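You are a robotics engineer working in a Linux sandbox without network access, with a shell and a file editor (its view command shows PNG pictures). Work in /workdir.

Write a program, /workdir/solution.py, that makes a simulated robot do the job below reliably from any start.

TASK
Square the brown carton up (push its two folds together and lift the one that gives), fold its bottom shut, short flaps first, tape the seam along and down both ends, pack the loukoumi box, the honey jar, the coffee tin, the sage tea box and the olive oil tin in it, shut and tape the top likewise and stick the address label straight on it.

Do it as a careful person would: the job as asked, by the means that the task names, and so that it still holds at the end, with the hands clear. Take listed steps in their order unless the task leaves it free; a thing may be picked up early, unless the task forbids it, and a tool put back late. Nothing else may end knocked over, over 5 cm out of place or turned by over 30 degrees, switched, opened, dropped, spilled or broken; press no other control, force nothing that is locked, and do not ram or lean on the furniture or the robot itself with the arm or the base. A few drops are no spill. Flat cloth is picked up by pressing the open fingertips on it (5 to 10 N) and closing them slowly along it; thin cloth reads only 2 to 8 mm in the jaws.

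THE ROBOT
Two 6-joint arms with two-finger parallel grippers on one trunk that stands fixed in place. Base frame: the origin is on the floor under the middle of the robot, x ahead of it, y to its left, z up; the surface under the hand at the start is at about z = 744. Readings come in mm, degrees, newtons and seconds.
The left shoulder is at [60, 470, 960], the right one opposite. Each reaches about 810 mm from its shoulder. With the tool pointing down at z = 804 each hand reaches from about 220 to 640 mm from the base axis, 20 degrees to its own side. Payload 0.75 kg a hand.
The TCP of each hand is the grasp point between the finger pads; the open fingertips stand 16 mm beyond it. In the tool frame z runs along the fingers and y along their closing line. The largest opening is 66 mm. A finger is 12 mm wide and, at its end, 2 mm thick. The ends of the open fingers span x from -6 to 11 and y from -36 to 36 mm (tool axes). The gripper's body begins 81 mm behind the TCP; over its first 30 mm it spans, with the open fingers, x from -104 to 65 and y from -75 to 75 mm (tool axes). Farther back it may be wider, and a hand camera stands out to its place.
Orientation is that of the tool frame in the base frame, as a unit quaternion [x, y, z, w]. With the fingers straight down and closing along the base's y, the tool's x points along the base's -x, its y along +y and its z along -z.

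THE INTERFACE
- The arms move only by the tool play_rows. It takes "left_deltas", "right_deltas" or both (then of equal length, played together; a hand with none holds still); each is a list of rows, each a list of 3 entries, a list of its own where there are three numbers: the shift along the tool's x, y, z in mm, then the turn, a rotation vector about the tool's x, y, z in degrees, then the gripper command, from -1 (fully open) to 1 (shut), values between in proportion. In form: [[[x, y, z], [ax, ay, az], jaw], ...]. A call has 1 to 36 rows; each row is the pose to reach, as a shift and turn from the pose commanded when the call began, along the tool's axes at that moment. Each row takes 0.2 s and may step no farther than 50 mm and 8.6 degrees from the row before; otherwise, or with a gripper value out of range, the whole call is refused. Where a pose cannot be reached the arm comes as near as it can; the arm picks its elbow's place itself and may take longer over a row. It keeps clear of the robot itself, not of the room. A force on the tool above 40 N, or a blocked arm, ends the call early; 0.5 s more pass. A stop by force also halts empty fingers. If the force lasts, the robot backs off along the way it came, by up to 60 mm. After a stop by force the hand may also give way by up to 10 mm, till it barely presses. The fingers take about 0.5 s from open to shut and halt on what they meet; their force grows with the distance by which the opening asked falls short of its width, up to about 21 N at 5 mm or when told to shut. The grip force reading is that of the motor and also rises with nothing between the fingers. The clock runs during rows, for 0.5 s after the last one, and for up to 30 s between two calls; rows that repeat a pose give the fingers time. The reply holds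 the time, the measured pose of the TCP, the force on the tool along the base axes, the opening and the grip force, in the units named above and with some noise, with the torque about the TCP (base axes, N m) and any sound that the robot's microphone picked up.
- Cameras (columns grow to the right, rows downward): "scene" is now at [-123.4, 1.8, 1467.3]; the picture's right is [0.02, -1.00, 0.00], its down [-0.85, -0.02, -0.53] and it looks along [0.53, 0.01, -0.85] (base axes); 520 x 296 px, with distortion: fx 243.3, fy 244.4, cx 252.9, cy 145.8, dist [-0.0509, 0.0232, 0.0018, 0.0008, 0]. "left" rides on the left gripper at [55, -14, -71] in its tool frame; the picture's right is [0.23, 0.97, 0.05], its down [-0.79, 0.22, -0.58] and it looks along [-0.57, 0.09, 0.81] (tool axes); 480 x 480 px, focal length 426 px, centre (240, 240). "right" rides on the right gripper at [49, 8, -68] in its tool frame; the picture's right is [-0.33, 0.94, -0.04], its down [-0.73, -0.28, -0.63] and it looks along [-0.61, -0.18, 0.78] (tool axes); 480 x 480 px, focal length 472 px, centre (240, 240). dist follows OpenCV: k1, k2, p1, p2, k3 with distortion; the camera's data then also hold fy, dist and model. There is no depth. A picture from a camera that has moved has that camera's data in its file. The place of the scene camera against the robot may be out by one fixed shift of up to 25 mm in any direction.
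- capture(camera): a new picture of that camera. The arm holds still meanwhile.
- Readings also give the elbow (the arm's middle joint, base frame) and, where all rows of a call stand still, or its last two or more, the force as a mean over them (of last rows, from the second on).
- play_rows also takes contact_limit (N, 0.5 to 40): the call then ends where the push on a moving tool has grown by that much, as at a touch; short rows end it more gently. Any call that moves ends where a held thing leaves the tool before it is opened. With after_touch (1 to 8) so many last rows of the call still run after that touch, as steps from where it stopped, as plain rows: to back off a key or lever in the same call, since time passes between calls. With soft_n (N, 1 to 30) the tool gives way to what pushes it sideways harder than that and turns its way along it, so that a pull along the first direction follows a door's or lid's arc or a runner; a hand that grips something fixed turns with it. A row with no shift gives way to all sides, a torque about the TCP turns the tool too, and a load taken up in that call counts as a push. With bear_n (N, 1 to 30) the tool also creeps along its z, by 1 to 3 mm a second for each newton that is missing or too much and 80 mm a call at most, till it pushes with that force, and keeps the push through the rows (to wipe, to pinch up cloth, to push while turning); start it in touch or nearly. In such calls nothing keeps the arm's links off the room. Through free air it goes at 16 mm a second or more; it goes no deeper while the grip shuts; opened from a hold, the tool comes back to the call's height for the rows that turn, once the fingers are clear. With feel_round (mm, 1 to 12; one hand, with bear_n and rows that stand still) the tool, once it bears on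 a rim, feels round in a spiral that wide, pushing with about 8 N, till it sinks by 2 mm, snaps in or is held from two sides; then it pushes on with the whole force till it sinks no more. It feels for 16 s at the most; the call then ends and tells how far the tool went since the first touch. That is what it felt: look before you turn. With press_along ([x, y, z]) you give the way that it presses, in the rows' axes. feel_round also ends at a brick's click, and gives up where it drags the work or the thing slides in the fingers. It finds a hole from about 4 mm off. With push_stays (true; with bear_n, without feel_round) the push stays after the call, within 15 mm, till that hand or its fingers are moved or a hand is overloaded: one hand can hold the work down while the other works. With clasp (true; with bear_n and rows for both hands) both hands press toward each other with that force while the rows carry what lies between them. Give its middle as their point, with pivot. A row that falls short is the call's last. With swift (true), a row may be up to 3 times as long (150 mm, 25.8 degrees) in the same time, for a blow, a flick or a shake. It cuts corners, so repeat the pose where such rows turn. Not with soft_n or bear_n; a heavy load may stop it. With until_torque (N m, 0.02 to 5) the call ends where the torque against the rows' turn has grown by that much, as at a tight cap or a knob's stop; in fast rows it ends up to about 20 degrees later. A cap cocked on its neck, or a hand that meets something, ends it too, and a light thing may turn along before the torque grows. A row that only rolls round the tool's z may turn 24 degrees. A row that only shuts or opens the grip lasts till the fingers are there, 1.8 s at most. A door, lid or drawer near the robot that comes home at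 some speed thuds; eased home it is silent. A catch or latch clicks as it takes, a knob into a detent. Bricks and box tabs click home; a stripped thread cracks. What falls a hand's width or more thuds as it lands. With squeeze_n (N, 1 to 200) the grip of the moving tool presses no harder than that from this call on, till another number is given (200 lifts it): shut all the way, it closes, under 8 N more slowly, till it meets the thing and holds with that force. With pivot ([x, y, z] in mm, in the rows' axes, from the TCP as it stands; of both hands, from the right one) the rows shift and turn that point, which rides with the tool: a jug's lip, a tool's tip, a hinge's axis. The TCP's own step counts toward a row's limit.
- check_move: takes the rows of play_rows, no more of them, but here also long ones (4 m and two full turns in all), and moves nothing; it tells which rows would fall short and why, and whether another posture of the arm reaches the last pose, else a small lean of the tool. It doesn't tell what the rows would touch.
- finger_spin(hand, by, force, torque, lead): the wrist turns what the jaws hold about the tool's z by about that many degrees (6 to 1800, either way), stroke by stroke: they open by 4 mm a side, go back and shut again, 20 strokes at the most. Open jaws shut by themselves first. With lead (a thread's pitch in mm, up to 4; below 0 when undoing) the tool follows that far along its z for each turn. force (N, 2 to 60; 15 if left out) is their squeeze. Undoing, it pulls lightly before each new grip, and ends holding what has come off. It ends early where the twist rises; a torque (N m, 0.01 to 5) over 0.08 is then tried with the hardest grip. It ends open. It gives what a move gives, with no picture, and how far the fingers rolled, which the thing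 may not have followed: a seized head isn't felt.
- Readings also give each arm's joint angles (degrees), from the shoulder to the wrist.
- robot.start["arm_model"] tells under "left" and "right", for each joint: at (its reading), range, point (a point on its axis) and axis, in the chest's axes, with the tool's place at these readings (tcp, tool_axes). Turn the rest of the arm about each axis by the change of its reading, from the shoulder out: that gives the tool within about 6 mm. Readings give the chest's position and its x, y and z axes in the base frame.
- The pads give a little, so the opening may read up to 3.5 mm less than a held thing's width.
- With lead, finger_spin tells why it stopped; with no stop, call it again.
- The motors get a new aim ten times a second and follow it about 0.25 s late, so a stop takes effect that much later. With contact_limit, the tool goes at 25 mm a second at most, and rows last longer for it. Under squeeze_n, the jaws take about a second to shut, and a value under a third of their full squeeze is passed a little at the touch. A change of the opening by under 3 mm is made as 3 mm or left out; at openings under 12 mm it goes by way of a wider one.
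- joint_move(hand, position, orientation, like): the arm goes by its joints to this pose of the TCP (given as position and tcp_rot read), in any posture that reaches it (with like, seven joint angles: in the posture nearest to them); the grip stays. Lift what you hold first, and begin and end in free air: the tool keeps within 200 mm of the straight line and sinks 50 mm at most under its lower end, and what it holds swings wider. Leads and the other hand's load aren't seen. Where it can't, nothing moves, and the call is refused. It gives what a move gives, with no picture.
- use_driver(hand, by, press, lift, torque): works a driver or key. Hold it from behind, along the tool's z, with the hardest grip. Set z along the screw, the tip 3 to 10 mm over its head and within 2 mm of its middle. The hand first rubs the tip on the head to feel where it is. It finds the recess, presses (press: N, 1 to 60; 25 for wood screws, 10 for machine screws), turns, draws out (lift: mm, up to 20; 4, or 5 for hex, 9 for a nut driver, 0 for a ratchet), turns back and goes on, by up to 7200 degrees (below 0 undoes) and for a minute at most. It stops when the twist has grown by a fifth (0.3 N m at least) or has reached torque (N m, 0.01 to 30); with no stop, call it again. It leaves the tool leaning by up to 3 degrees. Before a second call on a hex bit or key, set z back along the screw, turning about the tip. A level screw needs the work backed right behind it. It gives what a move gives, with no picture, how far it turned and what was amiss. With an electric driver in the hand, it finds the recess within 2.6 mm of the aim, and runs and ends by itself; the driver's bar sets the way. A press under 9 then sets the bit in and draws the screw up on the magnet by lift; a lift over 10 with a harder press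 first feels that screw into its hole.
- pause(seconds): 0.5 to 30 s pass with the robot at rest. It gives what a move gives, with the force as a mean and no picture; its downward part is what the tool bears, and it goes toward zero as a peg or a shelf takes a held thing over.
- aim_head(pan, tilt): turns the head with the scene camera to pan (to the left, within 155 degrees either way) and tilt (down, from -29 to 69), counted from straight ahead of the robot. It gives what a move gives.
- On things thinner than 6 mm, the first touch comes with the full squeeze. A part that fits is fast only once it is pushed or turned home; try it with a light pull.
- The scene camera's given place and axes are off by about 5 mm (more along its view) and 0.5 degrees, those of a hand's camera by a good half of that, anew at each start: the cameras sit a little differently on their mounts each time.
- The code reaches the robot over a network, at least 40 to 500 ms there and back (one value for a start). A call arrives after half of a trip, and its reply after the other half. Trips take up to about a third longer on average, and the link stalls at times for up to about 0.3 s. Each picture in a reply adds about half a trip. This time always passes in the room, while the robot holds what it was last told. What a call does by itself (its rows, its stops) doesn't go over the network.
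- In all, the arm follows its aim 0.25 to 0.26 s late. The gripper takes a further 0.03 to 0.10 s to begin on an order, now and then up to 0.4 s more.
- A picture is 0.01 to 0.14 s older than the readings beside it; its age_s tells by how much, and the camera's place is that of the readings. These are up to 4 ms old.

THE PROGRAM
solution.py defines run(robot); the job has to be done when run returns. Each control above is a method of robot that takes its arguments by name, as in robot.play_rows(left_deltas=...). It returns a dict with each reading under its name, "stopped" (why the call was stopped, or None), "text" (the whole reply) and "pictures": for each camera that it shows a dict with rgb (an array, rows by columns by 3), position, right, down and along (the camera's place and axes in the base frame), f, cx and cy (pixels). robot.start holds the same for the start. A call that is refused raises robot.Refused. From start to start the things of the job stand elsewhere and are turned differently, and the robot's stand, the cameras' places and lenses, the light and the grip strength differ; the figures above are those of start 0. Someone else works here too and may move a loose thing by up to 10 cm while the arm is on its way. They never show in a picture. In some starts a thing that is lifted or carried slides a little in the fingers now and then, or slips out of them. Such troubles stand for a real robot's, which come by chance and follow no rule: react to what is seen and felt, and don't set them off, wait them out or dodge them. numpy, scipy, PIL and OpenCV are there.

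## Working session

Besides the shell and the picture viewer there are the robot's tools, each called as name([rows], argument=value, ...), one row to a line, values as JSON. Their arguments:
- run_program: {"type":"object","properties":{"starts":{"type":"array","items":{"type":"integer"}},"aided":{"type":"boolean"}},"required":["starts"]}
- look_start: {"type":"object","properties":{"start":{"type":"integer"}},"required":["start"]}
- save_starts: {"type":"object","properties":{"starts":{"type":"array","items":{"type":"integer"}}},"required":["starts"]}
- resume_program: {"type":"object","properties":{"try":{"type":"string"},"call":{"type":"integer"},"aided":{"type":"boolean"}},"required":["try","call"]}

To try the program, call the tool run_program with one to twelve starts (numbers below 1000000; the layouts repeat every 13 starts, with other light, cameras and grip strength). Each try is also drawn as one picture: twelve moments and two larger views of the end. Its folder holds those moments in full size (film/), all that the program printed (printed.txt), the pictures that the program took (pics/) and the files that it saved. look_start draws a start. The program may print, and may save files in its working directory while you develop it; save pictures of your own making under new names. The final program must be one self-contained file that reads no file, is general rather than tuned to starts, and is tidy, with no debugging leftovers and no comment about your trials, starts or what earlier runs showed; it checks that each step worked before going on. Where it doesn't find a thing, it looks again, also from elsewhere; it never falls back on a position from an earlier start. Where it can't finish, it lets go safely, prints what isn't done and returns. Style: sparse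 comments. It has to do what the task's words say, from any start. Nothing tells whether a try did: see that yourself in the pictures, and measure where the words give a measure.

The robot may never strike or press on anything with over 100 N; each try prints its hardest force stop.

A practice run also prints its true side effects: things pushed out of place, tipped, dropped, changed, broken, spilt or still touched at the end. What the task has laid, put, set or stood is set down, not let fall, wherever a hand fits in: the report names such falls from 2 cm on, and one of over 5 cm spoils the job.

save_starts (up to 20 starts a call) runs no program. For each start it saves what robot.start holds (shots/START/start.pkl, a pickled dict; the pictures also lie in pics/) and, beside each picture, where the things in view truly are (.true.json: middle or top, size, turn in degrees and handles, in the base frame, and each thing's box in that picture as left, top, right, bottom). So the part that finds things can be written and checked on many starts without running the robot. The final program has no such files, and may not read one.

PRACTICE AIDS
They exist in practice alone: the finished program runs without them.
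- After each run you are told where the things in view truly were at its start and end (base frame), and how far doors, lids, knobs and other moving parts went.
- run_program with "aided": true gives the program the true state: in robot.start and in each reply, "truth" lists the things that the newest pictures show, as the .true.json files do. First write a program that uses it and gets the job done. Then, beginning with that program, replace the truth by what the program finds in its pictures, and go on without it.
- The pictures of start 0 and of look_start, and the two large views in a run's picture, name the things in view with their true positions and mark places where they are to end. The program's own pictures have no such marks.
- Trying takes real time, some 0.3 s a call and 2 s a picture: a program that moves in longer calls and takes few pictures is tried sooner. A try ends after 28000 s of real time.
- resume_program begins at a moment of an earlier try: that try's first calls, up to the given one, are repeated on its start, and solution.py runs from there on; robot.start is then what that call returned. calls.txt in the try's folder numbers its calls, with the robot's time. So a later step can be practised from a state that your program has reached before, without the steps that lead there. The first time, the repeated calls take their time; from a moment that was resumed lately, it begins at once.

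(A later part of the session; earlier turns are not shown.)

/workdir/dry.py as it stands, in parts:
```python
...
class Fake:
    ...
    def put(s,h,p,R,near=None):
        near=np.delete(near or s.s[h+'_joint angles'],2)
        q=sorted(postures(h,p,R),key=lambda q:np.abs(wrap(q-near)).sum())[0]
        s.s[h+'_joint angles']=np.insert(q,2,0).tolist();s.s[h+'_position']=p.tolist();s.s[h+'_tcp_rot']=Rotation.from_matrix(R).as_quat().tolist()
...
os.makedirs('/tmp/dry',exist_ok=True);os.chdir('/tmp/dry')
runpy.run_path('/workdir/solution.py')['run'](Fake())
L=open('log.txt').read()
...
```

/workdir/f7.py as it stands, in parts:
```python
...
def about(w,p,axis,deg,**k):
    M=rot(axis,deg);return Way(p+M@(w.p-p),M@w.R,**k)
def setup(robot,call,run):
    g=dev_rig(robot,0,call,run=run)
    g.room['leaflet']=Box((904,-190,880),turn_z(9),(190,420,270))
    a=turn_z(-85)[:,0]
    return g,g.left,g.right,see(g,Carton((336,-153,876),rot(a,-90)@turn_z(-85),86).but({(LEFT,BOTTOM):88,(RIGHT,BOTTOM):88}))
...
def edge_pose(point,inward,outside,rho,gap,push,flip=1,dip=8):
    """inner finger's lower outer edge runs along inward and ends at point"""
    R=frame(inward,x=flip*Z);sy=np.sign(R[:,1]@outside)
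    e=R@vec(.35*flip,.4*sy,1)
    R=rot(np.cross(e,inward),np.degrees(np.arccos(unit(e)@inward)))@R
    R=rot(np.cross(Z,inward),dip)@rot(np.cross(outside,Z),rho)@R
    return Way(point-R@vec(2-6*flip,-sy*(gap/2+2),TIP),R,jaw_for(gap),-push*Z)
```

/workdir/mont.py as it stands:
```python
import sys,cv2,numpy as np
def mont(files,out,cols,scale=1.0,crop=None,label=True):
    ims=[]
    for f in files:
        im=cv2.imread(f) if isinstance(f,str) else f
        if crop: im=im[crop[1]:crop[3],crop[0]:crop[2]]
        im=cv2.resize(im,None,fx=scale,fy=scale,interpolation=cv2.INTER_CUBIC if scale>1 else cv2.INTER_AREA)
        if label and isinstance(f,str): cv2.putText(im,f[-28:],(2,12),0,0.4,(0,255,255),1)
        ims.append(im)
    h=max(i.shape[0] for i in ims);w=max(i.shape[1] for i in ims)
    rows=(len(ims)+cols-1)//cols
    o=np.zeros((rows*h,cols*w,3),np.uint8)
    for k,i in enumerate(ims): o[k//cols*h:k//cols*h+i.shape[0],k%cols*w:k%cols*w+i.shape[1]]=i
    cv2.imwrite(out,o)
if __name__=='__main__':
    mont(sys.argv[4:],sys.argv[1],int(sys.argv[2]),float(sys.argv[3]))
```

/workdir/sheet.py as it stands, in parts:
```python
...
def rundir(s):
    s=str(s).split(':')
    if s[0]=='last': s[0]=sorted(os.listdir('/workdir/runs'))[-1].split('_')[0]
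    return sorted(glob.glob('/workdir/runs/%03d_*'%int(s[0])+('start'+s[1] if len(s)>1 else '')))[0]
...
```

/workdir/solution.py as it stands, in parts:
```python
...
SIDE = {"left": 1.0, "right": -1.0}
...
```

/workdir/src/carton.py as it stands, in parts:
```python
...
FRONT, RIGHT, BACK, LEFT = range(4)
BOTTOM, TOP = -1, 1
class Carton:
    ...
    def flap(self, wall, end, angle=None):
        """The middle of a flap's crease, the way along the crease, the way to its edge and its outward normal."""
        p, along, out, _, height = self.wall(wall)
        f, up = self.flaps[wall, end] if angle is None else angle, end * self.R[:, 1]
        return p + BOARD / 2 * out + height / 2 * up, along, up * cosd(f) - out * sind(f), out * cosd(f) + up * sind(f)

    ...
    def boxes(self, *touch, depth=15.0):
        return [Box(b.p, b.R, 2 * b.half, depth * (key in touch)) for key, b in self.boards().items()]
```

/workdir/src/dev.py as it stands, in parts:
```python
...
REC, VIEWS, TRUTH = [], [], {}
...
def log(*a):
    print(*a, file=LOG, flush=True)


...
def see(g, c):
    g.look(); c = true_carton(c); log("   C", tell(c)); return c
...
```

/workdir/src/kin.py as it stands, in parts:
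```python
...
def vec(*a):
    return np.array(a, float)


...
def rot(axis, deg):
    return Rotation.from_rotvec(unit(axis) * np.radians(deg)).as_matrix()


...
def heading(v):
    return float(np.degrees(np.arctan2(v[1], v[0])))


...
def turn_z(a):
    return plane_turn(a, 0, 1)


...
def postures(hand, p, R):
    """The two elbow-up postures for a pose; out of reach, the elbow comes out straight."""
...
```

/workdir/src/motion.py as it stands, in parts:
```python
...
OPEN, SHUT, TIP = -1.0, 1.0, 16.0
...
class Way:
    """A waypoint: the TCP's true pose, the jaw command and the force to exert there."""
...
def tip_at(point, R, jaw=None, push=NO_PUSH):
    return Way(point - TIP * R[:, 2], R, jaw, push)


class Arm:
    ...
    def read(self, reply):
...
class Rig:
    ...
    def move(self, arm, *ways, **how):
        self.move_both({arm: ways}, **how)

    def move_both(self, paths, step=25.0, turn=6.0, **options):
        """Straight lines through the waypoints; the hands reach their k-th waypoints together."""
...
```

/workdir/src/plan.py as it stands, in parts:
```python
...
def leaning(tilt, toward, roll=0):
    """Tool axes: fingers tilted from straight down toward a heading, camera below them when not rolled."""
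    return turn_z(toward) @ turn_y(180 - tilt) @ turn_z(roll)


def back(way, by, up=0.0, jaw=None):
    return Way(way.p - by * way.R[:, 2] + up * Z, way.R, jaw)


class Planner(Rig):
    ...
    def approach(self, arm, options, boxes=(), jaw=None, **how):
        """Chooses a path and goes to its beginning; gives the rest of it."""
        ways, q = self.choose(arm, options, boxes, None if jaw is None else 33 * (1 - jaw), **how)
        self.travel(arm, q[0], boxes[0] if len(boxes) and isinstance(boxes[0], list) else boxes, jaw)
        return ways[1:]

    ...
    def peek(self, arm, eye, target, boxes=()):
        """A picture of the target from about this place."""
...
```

resume_program(try="028_start0", call=89, aided=true)

```text
start 0: the program ran to its end; ended at 184 s after 13 calls; force stops 0; side effects: gift carton left bottom is still touched; gift carton back bottom is still touched; gift carton right bottom is still touched; picture: runs/036_start0/film.png
truly, at the start (base frame, mm): loukoumi box middle [358.0, 102.0, 761.0], turned 27.0 degrees; brown carton inside top [418.0, -147.0, 828.0], turned -81.0 degrees; honey jar middle [561.0, 271.0, 775.0], turned -93.0 degrees; coffee tin middle [426.0, 236.0, 782.0], turned 5.0 degrees; sage tea box middle [335.0, 230.0, 779.0], turned -167.0 degrees; olive oil tin middle [671.0, 144.0, 782.0], turned -80.0 degrees; address label middle [486.0, 102.0, 819.0], turned -76.0 degrees; brown carton left bottom flap middle [370.0, -115.0, 753.0], turned to 0.0 degrees (shut 90.0, open 0.0); brown carton front bottom flap middle [372.0, -155.0, 746.0], turned to 0.0 degrees (shut 90.0, open 0.0); label feeder middle [511.0, 108.0, 782.0], turned -76.0 degrees; brown carton left wall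 middle [456.0, -101.0, 753.0], turned to 2.0 degrees (shut 90.0, open 0.0); brown carton back bottom flap middle [398.0, -313.0, 756.0], turned to 0.0 degrees (shut 90.0, open 0.0); brown carton left top flap middle [542.0, -87.0, 753.0], turned to 0.0 degrees (shut 90.0, open 0.0); brown carton back wall middle [488.0, -298.0, 756.0], turned to 178.0 degrees (shut 90.0, open 0.0); brown carton front top flap middle [552.0, -126.0, 746.0], turned to 0.0 degrees (shut 90.0, open 0.0); brown carton back top flap middle [578.0, -284.0, 756.0], turned to 0.0 degrees (shut 90.0, open 0.0)
truly, at the end (base frame, mm): brown carton middle [333.0, -154.0, 876.0], turned -83.0 degrees; loukoumi box middle [358.0, 102.0, 761.0], turned 27.0 degrees; brown carton inside top [414.0, -144.0, 920.0], turned -83.0 degrees; coffee tin middle [426.0, 236.0, 782.0], turned 5.0 degrees; sage tea box middle [335.0, 230.0, 779.0], turned -167.0 degrees; olive oil tin middle [671.0, 144.0, 782.0], turned -80.0 degrees; address label middle [486.0, 102.0, 819.0], turned -76.0 degrees; brown carton right bottom flap middle [425.0, -228.0, 921.0], turned to 92.8 degrees (shut 90.0, open 0.0); brown carton left bottom flap middle [403.0, -67.0, 920.0], turned to 94.0 degrees (shut 90.0, open 0.0); brown carton left wall middle [400.0, -26.0, 876.0], turned to 87.6 degrees (shut 90.0, open 0.0); brown carton back bottom flap middle [458.0, -145.0, 940.0], turned to 70.2 degrees (shut 90.0, open 0.0); brown carton right wall middle [429.0, -268.0, 876.0], turned to 87.6 degrees (shut 90.0, open 0.0); brown carton front bottom flap middle [332.0, -154.0, 967.0], turned to -1.5 degrees (shut 90.0, open 0.0); brown carton back wall middle [496.0, -141.0, 876.0], turned to 92.4 degrees (shut 90.0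, open 0.0); brown carton left top flap middle [400.0, -26.0, 788.0], turned to 0.0 degrees (shut 90.0, open 0.0); brown carton front top flap middle [334.0, -153.0, 784.0], turned to 1.6 degrees (shut 90.0, open 0.0)
truly, parts that move: brown carton left bottom flap turns from 90 (shut) to 0 (open) degrees: 0 at the start, 0 to 94.3 on the way, 94 at the end; brown carton front bottom flap turns from 90 (shut) to 0 (open) degrees: 0 at the start, -1.5 to 0 on the way, -1.5 at the end; brown carton left wall turns from 90 (shut) to 0 (open) degrees: 2 at the start, 2 to 87.6 on the way, 87.6 at the end; brown carton back bottom flap turns from 90 (shut) to 0 (open) degrees: 0 at the start, -1.5 to 70.3 on the way, 70.2 at the end; brown carton left top flap turns from 90 (shut) to 0 (open) degrees: 0 at the start, 0 to 0 on the way, 0 at the end; brown carton back wall turns from 90 (shut) to 0 (open) degrees: 178 at the start, 92.4 to 178 on the way, 92.4 at the end; brown carton front top flap turns from 90 (shut) to 0 (open) degrees: 0 at the start, -0.1 to 2.4 on the way, 1.6 at the end; brown carton back top flap turns from 90 (shut) to 0 (open) degrees: 0 at the start, 0 to 0 on the way, 0 at the end
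```

```bash
cd /workdir && ./lq; python3 sheet.py last lrs 91 999 4 0.55
```

```text
 C mid [415 -146 876] yaw -83  open 86 B[-2, 52, -2, 58] T[0, 0, 0, 0]
91 r p [491 -276 1085] e [-0.7 0 1.5]  F [-13 -4 -6] w 65.7
92 r p [506 -253 1010] e [-2.6 -0.2 1.5]  F [2 1 4] w 65.7
93 l p [364 -18 974] e [1.1 0 -0.8]  F [8 -10 -5] w 0.0
94 l p [369 -56 929] e [3.4 1.5 3.5]  F [-2 5 16] w 0.0
94 r p [491 -210 927] e [-2.2 4.3 -4.1]  F [2 1 13] w 65.7
 C mid [417 -146 876] yaw -83  open 88 B[-2, 99, -1, 94] T[0, 0, 0, 0]
96 r p [479 -216 947] e [3.6 -2.6 -4.3]  F [11 4 14] w 66.1
 C mid [413 -147 876] yaw -83  open 88 B[-2, 98, 15, 94] T[2, 0, 0, 0]
98 r p [454 -216 955] e [0.7 -0.9 -1.3]  F [5 2 14] w 63.5
 C mid [414 -147 876] yaw -83  open 88 B[-2, 97, 48, 94] T[2, 0, 0, 0]
100 r p [449 -217 949] e [-1.1 2.9 0.9]  F [6 4 16] w 46.4
 C mid [414 -147 876] yaw -83  open 88 B[-2, 97, 61, 94] T[2, 0, 0, 0]
102 !! ['stopped in row 1 (right hand): the held thing left the tool; the commanded pose is now the measured one']
102 r p [448 -219 944] e [-1.8 4.8 2.4]  F [-1 -0 1] w 29.3
Traceback (most recent call last):
<run_path>.Trouble: the arm was stopped: stopped in row 1 (right hand): the held thing left the tool; the commanded pose is now the measured one

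4
```

View /workdir/v/a.png

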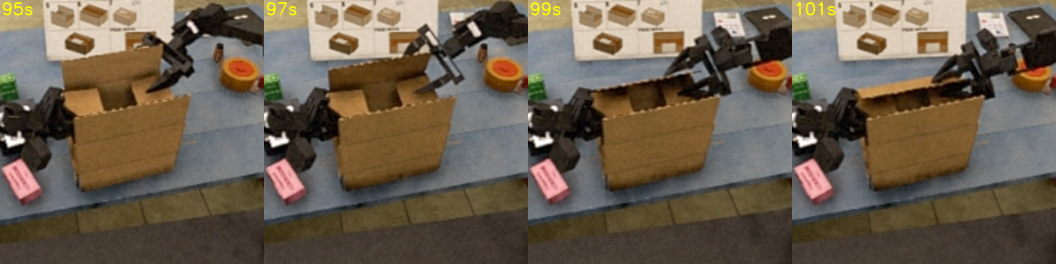

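```bash
cd /workdir && cat > e8.py <<'E'
def main(robot):
    g,L,R,c=setup(robot,99,36)
    a,n=c.R[:,0],c.R[:,2]
    def on(wall,f,s,r):
        p,al,way,out=c.flap(wall,BOTTOM,f);return p+(80-s)*c.across+r*way+2*out
    E=lambda f,rho,gap,push,s=50,z=0: edge_pose(on(RIGHT,f,s,45)+z*Z,-a,n,rho,gap,push,dip=8+(98-f)*.4)
    for rho,gap,f,s,z in ((80,66,2,52,7),(60,66,2,75,8),(40,66,3,98,8),(20,66,5,115,7),(5,66,12,122,4)):
        g.move(R,E(98,rho,gap,f,s,z),turn=5);see(g,c)
    g.move(L,back(L.aim,0,10),back(L.aim,80,20));c=see(g,c)
    def lo(wall,f,s,r,RR,push=0,jaw=None):
        p,al,way,out=c.flap(wall,BOTTOM,f);return tip_at(p+s*a+r*way+2*out,RR,jaw,-push*Z)
    RL=leaning(55,heading(a)+50,180-45)
    ws=g.approach(L,[[lo(FRONT,f,-10,70,RL,3*(f>50)) for f in (-25,0,15,30,45,55,75,91)]],[c.boxes()]+[[]]*7,SHUT)
    g.move(R,E(98,0,0,12,56,8),step=6);see(g,c)
    g.move(L,*ws,step=8);c=see(g,c)
    g.move(L,*ws[:2:-1],back(ws[3],50));g.move(R,back(R.aim,0,45),back(R.aim,70,60));c=see(g,c)
    g.peek(R,c.middle+vec(-100,-230,200),c.middle,c.boxes())
E
./mk f7.py e8.py && python3 dry.py 36 99
```

```text
dry ok
```

resume_program(try="036_start0", call=99, aided=true)

```text
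start 0: the program ran to its end; ended at 213 s after 24 calls; force stops 0; side effects: none; picture: runs/037_start0/film.png
truly, at the start (base frame, mm): loukoumi box middle [358.0, 102.0, 761.0], turned 27.0 degrees; brown carton inside top [418.0, -147.0, 828.0], turned -81.0 degrees; honey jar middle [561.0, 271.0, 775.0], turned -93.0 degrees; coffee tin middle [426.0, 236.0, 782.0], turned 5.0 degrees; sage tea box middle [335.0, 230.0, 779.0], turned -167.0 degrees; olive oil tin middle [671.0, 144.0, 782.0], turned -80.0 degrees; address label middle [486.0, 102.0, 819.0], turned -76.0 degrees; brown carton left bottom flap middle [370.0, -115.0, 753.0], turned to 0.0 degrees (shut 90.0, open 0.0); brown carton front bottom flap middle [372.0, -155.0, 746.0], turned to 0.0 degrees (shut 90.0, open 0.0); label feeder middle [511.0, 108.0, 782.0], turned -76.0 degrees; brown carton left wall middle [456.0, -101.0, 753.0], turned to 2.0 degrees (shut 90.0, open 0.0); brown carton back bottom flap middle [398.0, -313.0, 756.0], turned to 0.0 degrees (shut 90.0, open 0.0); brown carton left top flap middle [542.0, -87.0, 753.0], turned to 0.0 degrees (shut 90.0, open 0.0); brown carton back wall middle [488.0, -298.0, 756.0], turned to 178.0 degrees (shut 90.0, open 0.0); brown carton front top flap middle [552.0, -126.0, 746.0], turned to 0.0 degrees (shut 90.0, open 0.0); brown carton back top flap middle [578.0, -284.0, 756.0], turned to 0.0 degrees (shut 90.0, open 0.0)
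truly, at the end (base frame, mm): brown carton middle [363.0, -153.0, 876.0], turned -94.0 degrees; loukoumi box middle [358.0, 102.0, 761.0], turned 27.0 degrees; brown carton inside top [445.0, -159.0, 920.0], turned -94.0 degrees; honey jar middle [561.0, 271.0, 775.0], turned -93.0 degrees; coffee tin middle [426.0, 236.0, 782.0], turned 5.0 degrees; sage tea box middle [335.0, 230.0, 779.0], turned -167.0 degrees; olive oil tin middle [671.0, 144.0, 782.0], turned -80.0 degrees; address label middle [486.0, 102.0, 819.0], turned -76.0 degrees; brown carton front bottom flap middle [364.0, -153.0, 967.0], turned to 1.1 degrees (shut 90.0, open 0.0); brown carton right bottom flap middle [440.0, -243.0, 923.0], turned to 88.8 degrees (shut 90.0, open 0.0); brown carton left bottom flap middle [449.0, -81.0, 926.0], turned to 85.5 degrees (shut 90.0, open 0.0); brown carton right wall middle [436.0, -283.0, 876.0], turned to 87.6 degrees (shut 90.0, open 0.0); brown carton back bottom flap middle [494.0, -169.0, 952.0], turned to 51.8 degrees (shut 90.0, open 0.0); brown carton left wall middle [453.0, -40.0, 876.0], turned to 87.6 degrees (shut 90.0, open 0.0); brown carton front top flap middle [363.0, -153.0, 784.0], turned to 0.5 degrees (shut 90.0, open 0.0); brown carton right top flap middle [436.0, -283.0, 788.0], turned to -0.0 degrees (shut 90.0, open 0.0)
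truly, parts that move: brown carton left bottom flap turns from 90 (shut) to 0 (open) degrees: 0 at the start, 0 to 94.3 on the way, 85.5 at the end; brown carton front bottom flap turns from 90 (shut) to 0 (open) degrees: 0 at the start, -1.5 to 1.8 on the way, 1.1 at the end; brown carton left wall turns from 90 (shut) to 0 (open) degrees: 2 at the start, 2 to 87.7 on the way, 87.6 at the end; brown carton back bottom flap turns from 90 (shut) to 0 (open) degrees: 0 at the start, -1.5 to 90.3 on the way, 51.8 at the end; brown carton left top flap turns from 90 (shut) to 0 (open) degrees: 0 at the start, 0 to 0 on the way, 0 at the end; brown carton back wall turns from 90 (shut) to 0 (open) degrees: 178 at the start, 92.3 to 178 on the way, 92.4 at the end; brown carton front top flap turns from 90 (shut) to 0 (open) degrees: 0 at the start, -2.6 to 3.6 on the way, 0.5 at the end; brown carton back top flap turns from 90 (shut) to 0 (open) degrees: 0 at the start, 0 to 0 on the way, 0 at the end
```

```bash
cd /workdir && ./lq; python3 sheet.py last lrs 103 999 5 0.5
```

```text
 C mid [414 -147 876] yaw -83  open 88 B[-2, 97, 48, 94] T[2, 0, 0, 0]
101 r p [454 -219 964] e [2 -2 0.7]  F [3 2 -5] w 66.1
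 C mid [411 -149 876] yaw -84  open 88 B[-2, 88, 39, 94] T[3, 0, 0, 0]
103 r p [445 -219 965] e [2.8 -1.7 2.9]  F [-6 -2 2] w 66.1
 C mid [410 -149 876] yaw -84  open 88 B[-2, 88, 40, 94] T[4, 0, 0, 0]
105 r p [434 -219 960] e [2.8 -0.5 4.6]  F [-6 -1 6] w 66.1
 C mid [410 -149 876] yaw -84  open 88 B[-2, 89, 48, 94] T[4, 0, 0, 0]
107 r p [422 -219 946] e [-0.3 1.2 1.6]  F [-8 1 6] w 66.1
 C mid [410 -149 876] yaw -84  open 88 B[-2, 89, 74, 94] T[4, 0, 0, 0]
109 r p [421 -221 936] e [1.6 1 4 ]  F [-5 -1 15] w 65.7
 C mid [410 -149 876] yaw -84  open 88 B[-2, 90, 90, 94] T[4, 0, 0, 0]
111 l p [357 12 984] e [0.4 -0.1 0.7]  F [8 -9 -4] w 0.0
 C mid [412 -149 876] yaw -84  open 88 B[-2, 90, 90, 90] T[2, 0, 0, 0]
113 l p [286 -140 998] e [-0.5 -0 0.1]  F [1 -4 2] w 0.0
114 r p [444 -220 935] e [-9.9 13.9 -1.7]  F [-11 4 12] w 0.0
 C mid [430 -148 875] yaw -83  open 88 B[-1, 90, 90, 90] T[-3, 0, 0, 0]
116 l p [355 -145 931] e [-32.6 -15.1 -5.8]  F [-6 -3 6] w 0.0
 C mid [453 -160 875] yaw -92  open 88 B[2, 90, 90, 90] T[-3, 0, 0, 0]
118 l p [329 -109 1016] e [-1.9 0.1 1.3]  F [5 -17 0] w 0.0
119 r p [484 -289 1027] e [-1.1 -0.6 0.9]  F [-13 -1 -1] w 0.0
 C mid [444 -162 876] yaw -94  open 88 B[1, 89, 52, 86] T[0, 0, 0, 0]
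121 r p [402 -294 1052] e [-1.1 1.2 -0.6]  F [8 3 3] w 66.1
122 r p [363 -335 1018] e [-1 -1.2 -0.8]  F [8 4 3] w 66.1
9
```

View /workdir/v/a.png

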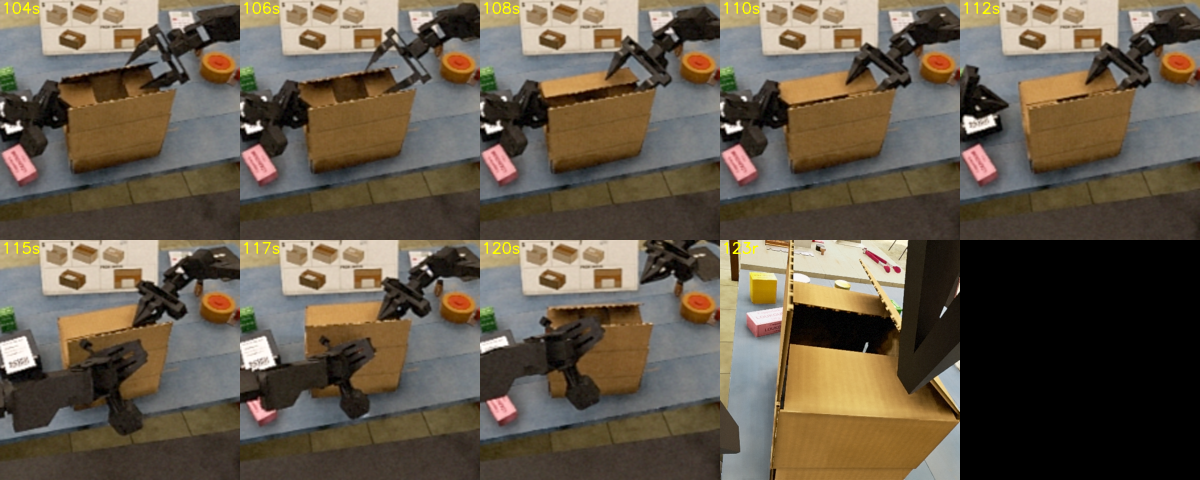

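```bash
cd /workdir && cat > e8.py <<'E'
def main(robot):
    g,L,R,c=setup(robot,112,37)
    a,n=c.R[:,0],c.R[:,2]
    def on(wall,f,s,r):
        p,al,way,out=c.flap(wall,BOTTOM,f);return p+(80-s)*al+r*way+2*out
    E=lambda rho,gap,push,s=50,z=0: edge_pose(on(RIGHT,98,s,45)+z*Z,-a,n,rho,gap,push)
    F=lambda rho,gap,push,s=50,z=0: edge_pose(on(LEFT,98,s,45)+z*Z,a,-n,rho,gap,push,flip=-1)
    ws=g.approach(L,[[back(F(10,66,0,z=30),70),F(10,66,0,z=30),F(10,66,12)]],[c.boxes(),[],[]],OPEN)
    g.move(L,*ws,step=8);see(g,c)
    g.move(R,E(5,66,0,115,50),E(45,0,0,45,50),E(45,0,12,55,9),step=8);see(g,c)
    for rho,gap,f,s,z in ((50,66,14,50,0),(85,66,14,50,0),(80,66,2,52,7),(60,66,2,75,10),(40,66,3,98,14),(20,66,5,115,13),(0,66,12,118,8)):
        g.move(L,F(rho,gap,f,s,z),turn=5);see(g,c)
    g.move(R,back(R.aim,30,40));c=see(g,c)
    g.peek(R,c.middle+vec(-100,-230,200),c.middle,c.boxes())
E
./mk f7.py e8.py && python3 dry.py 37 112
```

```text
[] Traceback (most recent call last):
    main(robot)
    ws=g.approach(L,[[back(F(10,66,0,z=30),70),F(10,66,0,z=30),F(10,66,12)]],[c.boxes(),[],[]],OPEN)
    ways, q = self.choose(arm, options, boxes, None if jaw is None else 33 * (1 - jaw), **how)
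    t = time.time(); w, q = _choose(self, arm, options, *a, **k)
    raise Trouble(f"no room for the {arm.name} hand ({nearest:.0f} mm)")
<run_path>.Trouble: no room for the left hand (-inf mm)
```

```bash
cd /workdir && cat > t.py <<'E'
from off import *
exec(open('f7.py').read())
for yaw in (-84,-50,-20):
 a=turn_z(yaw)[:,0];n=np.cross(Z,a)
 for sgn in (-1,1):
  for flip in (1,-1):
    print(yaw,'front' if sgn<0 else 'back',flip,[postures('left',w.p,w.R)[0,2:].round().astype(int).tolist() for rho in (0,45,85) for w in [edge_pose(vec(412,-149,920)-77*a+sgn*30*n,a,sgn*n,rho,66,0,flip)]])
E
python3 t.py
```

```text
-84 front 1 [[99, -166, 12, -19], [84, 56, 26, 155], [69, 66, 52, -180]]
-84 front -1 [[98, -165, 12, 160], [83, 55, 26, -24], [68, 66, 52, 1]]
-84 back 1 [[36, 66, 68, 99], [60, 51, 44, 66], [81, 59, 13, 24]]
-84 back -1 [[35, 65, 68, -80], [60, 51, 44, -113], [81, 59, 13, -156]]
-50 front 1 [[68, -76, 48, -88], [76, -48, 26, -76], [85, 53, 7, -144]]
-50 front -1 [[68, -75, 48, 91], [75, -47, 26, 103], [85, 54, 8, 34]]
-50 back 1 [[92, 107, 23, 68], [86, -24, 13, 163], [80, -71, 34, 177]]
-50 back -1 [[92, 105, 23, -110], [85, -24, 13, -17], [79, -71, 34, -3]]
-20 front 1 [[11, -64, 89, -102], [11, -48, 74, -72], [66, -62, 35, -12]]
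-20 front -1 [[11, -64, 89, 77], [11, -48, 74, 108], [67, -63, 35, 169]]
-20 back 1 [[97, -112, 23, -49], [74, -59, 47, -141], [41, -60, 76, 177]]
-20 back -1 [[97, -111, 23, 130], [72, -58, 48, 38], [38, -60, 77, -4]]
```

```bash
cd /workdir && python3 - <<'E'
s=open('e8.py').read()
s=s.replace("F=lambda rho,gap,push,s=50,z=0:","F=lambda rho,gap,push,s=48,z=0,dip=8:").replace("flip=-1)","flip=-1,dip=dip)").replace("F(10,","F(30,")
s=s.replace("for rho,gap,f,s,z in ((50,66,14,50,0),(85,66,14,50,0),(80,66,2,52,7),(60,66,2,75,10),(40,66,3,98,14),(20,66,5,115,13),(0,66,12,118,8))","for rho,gap,f,s,z,d in ((85,66,14,48,0,8),(80,66,2,52,7,8),(60,66,2,75,10,8),(40,66,3,98,14,15),(20,66,5,115,13,25),(0,66,12,118,8,33))").replace("F(rho,gap,f,s,z)","F(rho,gap,f,s,z,d)")
open('e8.py','w').write(s)
E
./mk f7.py e8.py && python3 dry.py 37 112
```

```text
dry ok
```

resume_program(try="037_start0", call=112, aided=true)

```text
start 0: the program ran to its end; ended at 223 s after 22 calls; force stops 0; side effects: gift carton is still touched; gift carton front bottom is still touched; picture: runs/038_start0/film.png
truly, at the start (base frame, mm): loukoumi box middle [358.0, 102.0, 761.0], turned 27.0 degrees; brown carton inside top [418.0, -147.0, 828.0], turned -81.0 degrees; honey jar middle [561.0, 271.0, 775.0], turned -93.0 degrees; coffee tin middle [426.0, 236.0, 782.0], turned 5.0 degrees; sage tea box middle [335.0, 230.0, 779.0], turned -167.0 degrees; olive oil tin middle [671.0, 144.0, 782.0], turned -80.0 degrees; address label middle [486.0, 102.0, 819.0], turned -76.0 degrees; brown carton left bottom flap middle [370.0, -115.0, 753.0], turned to 0.0 degrees (shut 90.0, open 0.0); brown carton front bottom flap middle [372.0, -155.0, 746.0], turned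 to 0.0 degrees (shut 90.0, open 0.0); label feeder middle [511.0, 108.0, 782.0], turned -76.0 degrees; brown carton left wall middle [456.0, -101.0, 753.0], turned to 2.0 degrees (shut 90.0, open 0.0); brown carton back bottom flap middle [398.0, -313.0, 756.0], turned to 0.0 degrees (shut 90.0, open 0.0); brown carton left top flap middle [542.0, -87.0, 753.0], turned to 0.0 degrees (shut 90.0, open 0.0); brown carton back wall middle [488.0, -298.0, 756.0], turned to 178.0 degrees (shut 90.0, open 0.0); brown carton front top flap middle [552.0, -126.0, 746.0], turned to 0.0 degrees (shut 90.0, open 0.0); brown carton back top flap middle [578.0, -284.0, 756.0], turned to 0.0 degrees (shut 90.0, open 0.0)
truly, at the end (base frame, mm): brown carton middle [374.0, -156.0, 876.0], turned -85.0 degrees; loukoumi box middle [358.0, 102.0, 761.0], turned 27.0 degrees; honey jar middle [561.0, 271.0, 775.0], turned -93.0 degrees; coffee tin middle [426.0, 236.0, 782.0], turned 5.0 degrees; sage tea box middle [335.0, 230.0, 779.0], turned -167.0 degrees; olive oil tin middle [671.0, 144.0, 782.0], turned -80.0 degrees; address label middle [486.0, 102.0, 819.0], turned -76.0 degrees; brown carton left bottom flap middle [447.0, -69.0, 925.0], turned to 86.2 degrees (shut 90.0, open 0.0); brown carton front bottom flap middle [384.0, -155.0, 966.0], turned to 15.3 degrees (shut 90.0, open 0.0); brown carton left wall middle [444.0, -28.0, 876.0], turned to 88.7 degrees (shut 90.0, open 0.0); brown carton back bottom flap middle [506.0, -147.0, 952.0], turned to 50.5 degrees (shut 90.0, open 0.0); brown carton right bottom flap middle [464.0, -231.0, 924.0], turned to 88.1 degrees (shut 90.0, open 0.0); brown carton left top flap middle [444.0, -28.0, 788.0], turned to 0.0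 degrees (shut 90.0, open 0.0); brown carton back wall middle [537.0, -144.0, 876.0], turned to 91.3 degrees (shut 90.0, open 0.0); brown carton front top flap middle [371.0, -156.0, 784.0], turned to -4.5 degrees (shut 90.0, open 0.0); brown carton right wall middle [467.0, -271.0, 876.0], turned to 88.7 degrees (shut 90.0, open 0.0)
truly, parts that move: brown carton left bottom flap turns from 90 (shut) to 0 (open) degrees: 0 at the start, 0 to 105.4 on the way, 86.2 at the end; brown carton front bottom flap turns from 90 (shut) to 0 (open) degrees: 0 at the start, -1.5 to 38.6 on the way, 15.3 at the end; brown carton left wall turns from 90 (shut) to 0 (open) degrees: 2 at the start, 2 to 89 on the way, 88.7 at the end; brown carton back bottom flap turns from 90 (shut) to 0 (open) degrees: 0 at the start, 0 to 90.3 on the way, 50.5 at the end; brown carton left top flap turns from 90 (shut) to 0 (open) degrees: 0 at the start, 0 to 0 on the way, 0 at the end; brown carton back wall turns from 90 (shut) to 0 (open) degrees: 178 at the start, 91 to 178 on the way, 91.3 at the end; brown carton front top flap turns from 90 (shut) to 0 (open) degrees: 0 at the start, -4.5 to 3.6 on the way, -4.5 at the end; brown carton back top flap turns from 90 (shut) to 0 (open) degrees: 0 at the start, 0 to 4.6 on the way, 4.6 at the end
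```

```bash
cd /workdir && ./lq; python3 sheet.py last lrs 116 999 5 0.5
```

```text
 C mid [412 -149 876] yaw -84  open 88 B[-2, 90, 90, 90] T[0, 0, 0, 0]
114 l p [328 -26 1015] e [1.1 0.5 -0.6]  F [2 -2 4] w 66.1
115 l p [346 -81 945] e [3.4 0.6 -1.5]  F [2 4 16] w 65.7
 C mid [413 -149 876] yaw -84  open 88 B[-1, 90, 90, 101] T[1, 0, 0, 0]
117 r p [437 -224 936] e [-9.2 10 -3.9]  F [0 2 15] w 0.0
 C mid [430 -144 876] yaw -78  open 88 B[-1, 90, 83, 105] T[-2, 0, 0, 0]
119 l p [383 -78 956] e [5.1 1.9 -0.5]  F [-4 4 16] w 63.5
 C mid [432 -144 876] yaw -78  open 88 B[39, 94, 85, 98] T[-3, 0, 0, 0]
121 l p [373 -81 964] e [-4.9 -1.9 0.5]  F [11 -12 -0] w 66.1
 C mid [438 -146 876] yaw -80  open 88 B[24, 97, 86, 89] T[-2, 0, 4, 0]
123 l p [383 -81 963] e [-4.2 -1.9 -2.8]  F [10 -12 -0] w 66.1
 C mid [438 -147 876] yaw -80  open 88 B[23, 97, 86, 89] T[-2, 0, 0, 0]
125 l p [390 -86 962] e [-8.3 -3.9 -1.3]  F [-2 1 -2] w 66.1
 C mid [442 -148 876] yaw -81  open 88 B[22, 98, 86, 89] T[-2, 0, 0, 0]
127 l p [391 -91 952] e [-14.8 -7.7 -0 ]  F [-8 9 6] w 66.1
 C mid [447 -148 876] yaw -82  open 88 B[24, 98, 84, 89] T[-3, 0, 5, 0]
129 l p [393 -86 939] e [-9.9 -6.5 4.8]  F [2 -8 17] w 66.1
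 C mid [455 -150 876] yaw -85  open 89 B[15, 98, 81, 89] T[0, 0, 0, 0]
131 r p [451 -258 997] e [0.7 0.5 -0.7]  F [2 1 -6] w 0.0
 C mid [455 -150 876] yaw -85  open 89 B[15, 88, 51, 86] T[0, 0, 0, 0]
133 r p [375 -322 1018] e [-0.1 -0.7 -0.5]  F [7 3 1] w 65.7
10
```

View /workdir/v/a.png

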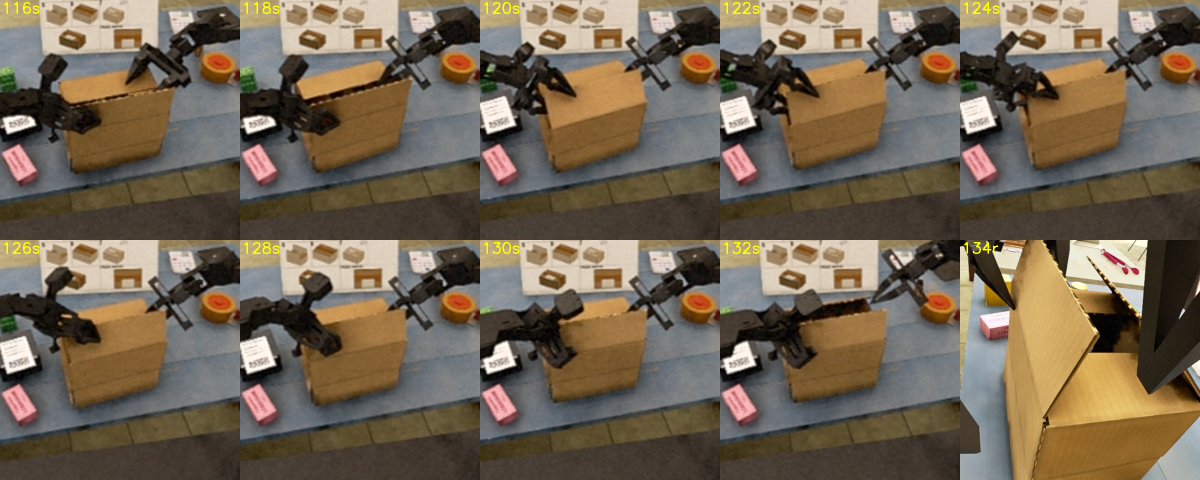

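```bash
cd /workdir && cat > e8.py <<'E'
def main(robot):
    g,L,R,c=setup(robot,116,38)
    a,n=c.R[:,0],c.R[:,2]
    def on(wall,f,s,r):
        p,al,way,out=c.flap(wall,BOTTOM,f);return p+(80-s)*al+r*way+2*out
    E=lambda rho,gap,push,s=50,z=0,dip=8: edge_pose(on(RIGHT,98,s,45)+z*Z,-a,n,rho,gap,push,dip=dip)
    F=lambda rho,gap,push,s=48,z=0,dip=8: edge_pose(on(LEFT,98,s,45)+z*Z,a,-n,rho,gap,push,flip=-1,dip=dip)
    g.move(R,E(5,66,0,115,85),E(45,0,0,45,85,20),E(45,0,0,45,60,20),E(45,0,10,52,9,20),step=8);see(g,c)
    g.move(L,F(85,66,14),F(88,48,14),F(88,30,14),F(88,30,14),F(70,30,7,58,4),F(45,42,5,84,10,15),F(20,62,5,112,13,25),F(0,66,12,118,8,33),turn=5,step=6);see(g,c)
    g.move(R,back(R.aim,30,40));c=see(g,c)
    g.peek(R,c.middle+vec(-100,-230,200),c.middle,c.boxes())
    t=g.room['red tape gun'];log(t.p,heading(t.R[:,0]),t.half)
    g.peek(R,t.p+vec(-40,0,330),t.p,c.boxes());log(TRUTH['red tape gun'])
E
./mk f7.py e8.py && python3 dry.py 38 116; cat e4.py
```

```text
['123 r p [ 454. -257. 1033.] e [-2.4 -1.2 28.5] [ 3.5 -5.1  0.8] q [10. 11. 92. 47. 76. 32.] F [-6. -1. 16.] w 0.0', '125 r p [ 333. -326. 1024.] e [-2.7 -2.6  5.6] [ 3.3 -4.   1.3] q [ 28. -24. 124.   1.  56. -74.] F [-6. -1. 16.] w 66.0'] Traceback (most recent call last):
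    main(robot)
    t=g.room['red tape gun'];log(t.p,heading(t.R[:,0]),t.half)
KeyError: 'red tape gun'


def main(robot):
    g=dev_rig(robot,1);L,R=g.arms;T=g.table
    g.move_both({L:[Way(vec(330,300,1050),DOWN,OPEN)],R:[Way(vec(380,-400,1050),DOWN,OPEN)]})
    g.call('aim_head',pan=-8,tilt=48)
    u=vec(cosd(-33),sind(-33),0);v=np.cross(Z,u);c=vec(481,-536,T)
    h=c-82*u-16.5*v+27*Z
    RR=frame(u*sind(35)-Z*cosd(35),y=v)
    peek(g,L,vec(400,20,900),vec(400,-400,850))
    g.jump(R,tip_at(h+100*Z,RR).p,RR)
    g.move(R,tip_at(h,RR),step=12);g.jaws(R,SHUT,5);g.look();gun_in_hand(R)
    for z in (60,120,180,230,270):
        k=35*max(0,1-z/200)
        R.load=2+2.5*z/270
        g.move(R,tip_at(h+z*Z+z*.3*u,frame(u*sind(k)-Z*cosd(k),y=v)),step=8);g.look(L);gun_in_hand(R)
    g.look(R)
    g.move(R,tip_at(vec(450,-180,T+290),DOWN),step=12);g.look(L);gun_in_hand(R);g.look(R);g.look()
```

```bash
cd /workdir && python3 - <<'E'
s=open('e8.py').read()
s=s[:s.index("    g.move(R,back(R.aim,30,40))")]+'''    c=see(g,c);top=c.middle+52.5*Z
    RR=leaning(30,70,135);pr=top+80*a+30*n
    g.move(R,back(R.aim,0,30),tip_at(pr+30*Z,RR),tip_at(pr,RR,push=-6*Z),step=10)
    wl=F(0,66,9,118,8,33);sh=vec(-10,10,0)
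    def mv(w,k,t): 
        v=about(w,top,Z,k);return Way(v.p+sh*k/55,rot(Z,k*t)@w.R,None,w.push)
    wr=R.aim
    g.move_both({L:[mv(wl,k,1) for k in (0,20,40,58)],R:[mv(wr,k,0) for k in (0,20,40,58)]},step=8,turn=4)
    g.move(R,back(R.aim,30,40));c=see(g,c)
    t=TRUTH['red tape gun'];p=vec(*t['centre'])
    g.peek(R,p+vec(-40,0,330),p,c.boxes());log(TRUTH['red tape gun'])
'''
open('e8.py','w').write(s)
E
./mk f7.py e8.py && python3 dry.py 38 116
```

```text
['121 l p [411. -82. 939.] e [3.9 1.8 3.9] [-0.   0.1  0.4] q [58. 37. 68. -6. 35. -7.] F [ 2.  4. 16.] w 66.0', '124 r p [ 448. -233.  949.] e [-1.7  3.6  6.4] [ 2.7 -2.5  1.3] q [ 21.   9. 107.  35.  46.  62.] F [-6. -1. 16.] w 0.0'] Traceback (most recent call last):
    main(robot)
    g.move_both({L:[mv(wl,k,1) for k in (0,20,40,58)],R:[mv(wr,k,0) for k in (0,20,40,58)]},step=8,turn=4)
    raise Trouble(f"out of the {arm.name} hand's reach")
<run_path>.Trouble: out of the left hand's reach
```

```bash
cd /workdir && sed -i 's/mv(wl,k,1)/mv(wl,k,.3)/' e8.py && ./mk f7.py e8.py && python3 dry.py 38 116
```

```text
['125 r p [ 494. -152.  959.] e [-0.9  4.5 16.9] [ 2.6 -2.8  1.2] q [29. 21. 87. 29. 49. 75.] F [-6. -1. 16.] w 0.0', '126 r p [ 486. -173. 1048.] e [-4.1 -1.7 39.4] [ 4.1 -5.2  0.7] q [27. 13. 83. 26. 58. 79.] F [-6. -1. 16.] w 0.0'] Traceback (most recent call last):
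    main(robot)
    t=TRUTH['red tape gun'];p=vec(*t['centre'])
KeyError: 'red tape gun'
```

resume_program(try="038_start0", call=116, aided=true)

```text
start 0: the program ran to its end; ended at 223 s after 11 calls; force stops 0; side effects: gift carton back bottom is still touched; gift carton front bottom is still touched; picture: runs/039_start0/film.png
truly, at the start (base frame, mm): loukoumi box middle [358.0, 102.0, 761.0], turned 27.0 degrees; brown carton inside top [418.0, -147.0, 828.0], turned -81.0 degrees; honey jar middle [561.0, 271.0, 775.0], turned -93.0 degrees; coffee tin middle [426.0, 236.0, 782.0], turned 5.0 degrees; sage tea box middle [335.0, 230.0, 779.0], turned -167.0 degrees; olive oil tin middle [671.0, 144.0, 782.0], turned -80.0 degrees; address label middle [486.0, 102.0, 819.0], turned -76.0 degrees; brown carton left bottom flap middle [370.0, -115.0, 753.0], turned to 0.0 degrees (shut 90.0, open 0.0); brown carton front bottom flap middle [372.0, -155.0, 746.0], turned to 0.0 degrees (shut 90.0, open 0.0); label feeder middle [511.0, 108.0, 782.0], turned -76.0 degrees; brown carton left wall middle [456.0, -101.0, 753.0], turned to 2.0 degrees (shut 90.0, open 0.0); brown carton back bottom flap middle [398.0, -313.0, 756.0], turned to 0.0 degrees (shut 90.0, open 0.0); brown carton left top flap middle [542.0, -87.0, 753.0], turned to 0.0 degrees (shut 90.0, open 0.0); brown carton back wall middle [488.0, -298.0, 756.0], turned to 178.0 degrees (shut 90.0, open 0.0); brown carton front top flap middle [552.0, -126.0, 746.0], turned to 0.0 degrees (shut 90.0, open 0.0); brown carton back top flap middle [578.0, -284.0, 756.0], turned to 0.0 degrees (shut 90.0, open 0.0)
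truly, at the end (base frame, mm): brown carton middle [324.0, -179.0, 871.0], turned -65.0 degrees; loukoumi box middle [358.0, 102.0, 761.0], turned 27.0 degrees; brown carton inside top [396.0, -146.0, 921.0], turned -65.0 degrees; honey jar middle [561.0, 271.0, 775.0], turned -93.0 degrees; coffee tin middle [426.0, 236.0, 782.0], turned 5.0 degrees; sage tea box middle [335.0, 230.0, 779.0], turned -167.0 degrees; olive oil tin middle [671.0, 144.0, 782.0], turned -80.0 degrees; address label middle [486.0, 102.0, 819.0], turned -76.0 degrees; brown carton left bottom flap middle [362.0, -74.0, 923.0], turned to 90.0 degrees (shut 90.0, open 0.0); brown carton front bottom flap middle [358.0, -163.0, 924.0], turned to 90.3 degrees (shut 90.0, open 0.0); brown carton back bottom flap middle [435.0, -132.0, 935.0], turned to 81.0 degrees (shut 90.0, open 0.0); brown carton left wall middle [348.0, -36.0, 876.0], turned to 88.7 degrees (shut 90.0, open 0.0); brown carton right bottom flap middle [431.0, -221.0, 923.0], turned to 90.0 degrees (shut 90.0, open 0.0); brown carton back wall middle [474.0, -114.0, 881.0], turned to 91.3 degrees (shut 90.0, open 0.0); brown carton right wall middle [450.0, -257.0, 876.0], turned to 88.7 degrees (shut 90.0, open 0.0); brown carton left top flap middle [353.0, -33.0, 789.0], turned to -0.5 degrees (shut 90.0, open 0.0)
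truly, parts that move: brown carton left bottom flap turns from 90 (shut) to 0 (open) degrees: 0 at the start, 0 to 100.7 on the way, 90 at the end; brown carton front bottom flap turns from 90 (shut) to 0 (open) degrees: 0 at the start, -1.5 to 90.3 on the way, 90.3 at the end; brown carton left wall turns from 90 (shut) to 0 (open) degrees: 2 at the start, 2 to 88.7 on the way, 88.7 at the end; brown carton back bottom flap turns from 90 (shut) to 0 (open) degrees: 0 at the start, 0 to 90.3 on the way, 81 at the end; brown carton left top flap turns from 90 (shut) to 0 (open) degrees: 0 at the start, -0.5 to 0 on the way, -0.5 at the end; brown carton back wall turns from 90 (shut) to 0 (open) degrees: 178 at the start, 91.3 to 178 on the way, 91.3 at the end; brown carton front top flap turns from 90 (shut) to 0 (open) degrees: 0 at the start, -1.7 to 16.9 on the way, 16.9 at the end; brown carton back top flap turns from 90 (shut) to 0 (open) degrees: 0 at the start, 0 to 0 on the way, 0 at the end
```

```bash
cd /workdir && ./lq; python3 sheet.py last lrs 116 999 5 0.5
```

```text
 C mid [413 -149 876] yaw -84  open 88 B[-1, 90, 90, 101] T[1, 0, 0, 0]
118 r p [450 -231 941] e [-0.5 -0.2 -0.9]  F [4 -0 16] w 0.0
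 C mid [415 -148 876] yaw -84  open 88 B[-1, 90, 90, 101] T[0, 0, 0, 0]
120 l p [398 -89 947] e [-7.6 -8.2 5.8]  F [5 -9 16] w 66.1
121 l p [396 -92 951] e [-8.6 -12.2 16.4]  F [5 -12 25] w 65.4
 C mid [418 -149 876] yaw -85  open 88 B[90, 90, 90, 90] T[0, 0, 0, 0]
 C mid [418 -149 876] yaw -85  open 88 B[90, 90, 90, 90] T[0, 0, 0, 0]
124 r p [452 -233 943] e [-1.5 -0.4 0.4]  F [0 -1 13] w 0.0
125 l p [387 -86 951] e [42.6 21.6 17.3]  F [-2 23 18] w 62.7
125 r p [505 -168 943] e [8.3 -15.3 0.8]  F [-10 -11 9] w 0.0
126 r p [491 -167 1010] e [-1.3 -0.3 1.6]  F [1 1 -6] w 0.0
 C mid [399 -146 876] yaw -65  open 89 B[90, 90, 81, 90] T[17, 0, 0, 0]
Traceback (most recent call last):
KeyError: 'red tape gun'

5
```

View /workdir/v/a.png

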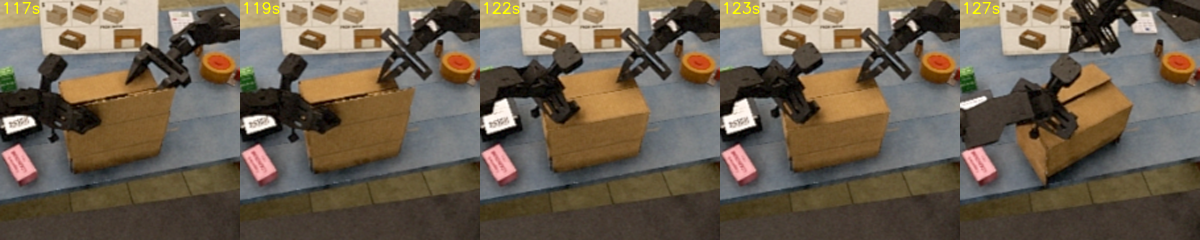

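```bash
cd /workdir && cat > e8.py <<'E'
def main(robot):
    g,L,R,c=setup(robot,124,39)
    a,n=c.R[:,0],c.R[:,2];top=c.middle+52.5*Z
    RL=leaning(45,-60,0);pl=top-85*a-22*n
    g.move(L,back(L.aim,0,80),tip_at(pl-15*n+75*Z,RL,SHUT),tip_at(pl-15*n+45*Z,RL),tip_at(pl,RL,push=-4*Z),step=10)
    wl,wr=L.aim,Way(R.aim.p,R.aim.R,push=-4*Z);sh=vec(0,15,0)
    def mv(w,k): 
        t=w.p+TIP*w.R[:,2];return tip_at(top+rot(Z,k)@(t-top)+sh*k/55,w.R,None,w.push)
    g.move_both({L:[mv(wl,k) for k in (0,20,40,60,72)],R:[mv(wr,k) for k in (0,20,40,60,72)]},step=8,turn=4);c=see(g,c)
    g.move_both({h:[back(h.aim,0,80)] for h in g.arms});c=see(g,c)
    p=vec(540,-560,T)
    g.peek(R,p+vec(-40,0,360),p,c.boxes());log([t for k,t in TRUTH.items() if 'gun' in k])
E
./mk f7.py e8.py && python3 dry.py 39 124
```

```text
['129 l p [ 317. -128. 1093.] e [-5.6 -3.7 72.8] [-8.6 -1.8  0.9] q [68. 27. 61. -8. 41. 18.] F [  5. -13.  22.] w 0.0', '129 r p [ 495. -125. 1053.] e [-0.6 -0.5 31.3] [ 1.5 -2.8 -0.3] q [32. 21. 68. 20. 64. 90.] F [ 0. -1. 13.] w 0.0'] Traceback (most recent call last):
    main(robot)
    p=vec(540,-560,T)
                   ^
NameError: name 'T' is not defined
```

```bash
cd /workdir && sed -i 's/-560,T)/-560,g.table)/' e8.py && python3 - <<'E'
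s=open('dry.py').read()
s=s.replace("runpy.run_path('/workdir/solution.py')['run'](Fake())","""fake=Fake()
if len(sys.argv)>2:
    for r in pickle.load(open(rundir(sys.argv[1])+'/rec.pkl','rb')):
        for h in SIDE:
            if r['n']<=int(sys.argv[2]) and h in r and r[h]['sent'] is not None: fake.put(h,*r[h]['sent'],np.insert(r[h]['q'],2,0).tolist())
runpy.run_path('/workdir/solution.py')['run'](fake)""")
open('dry.py','w').write(s)
E
./mk f7.py e8.py && python3 dry.py 39 124
```

```text
dry ok
```

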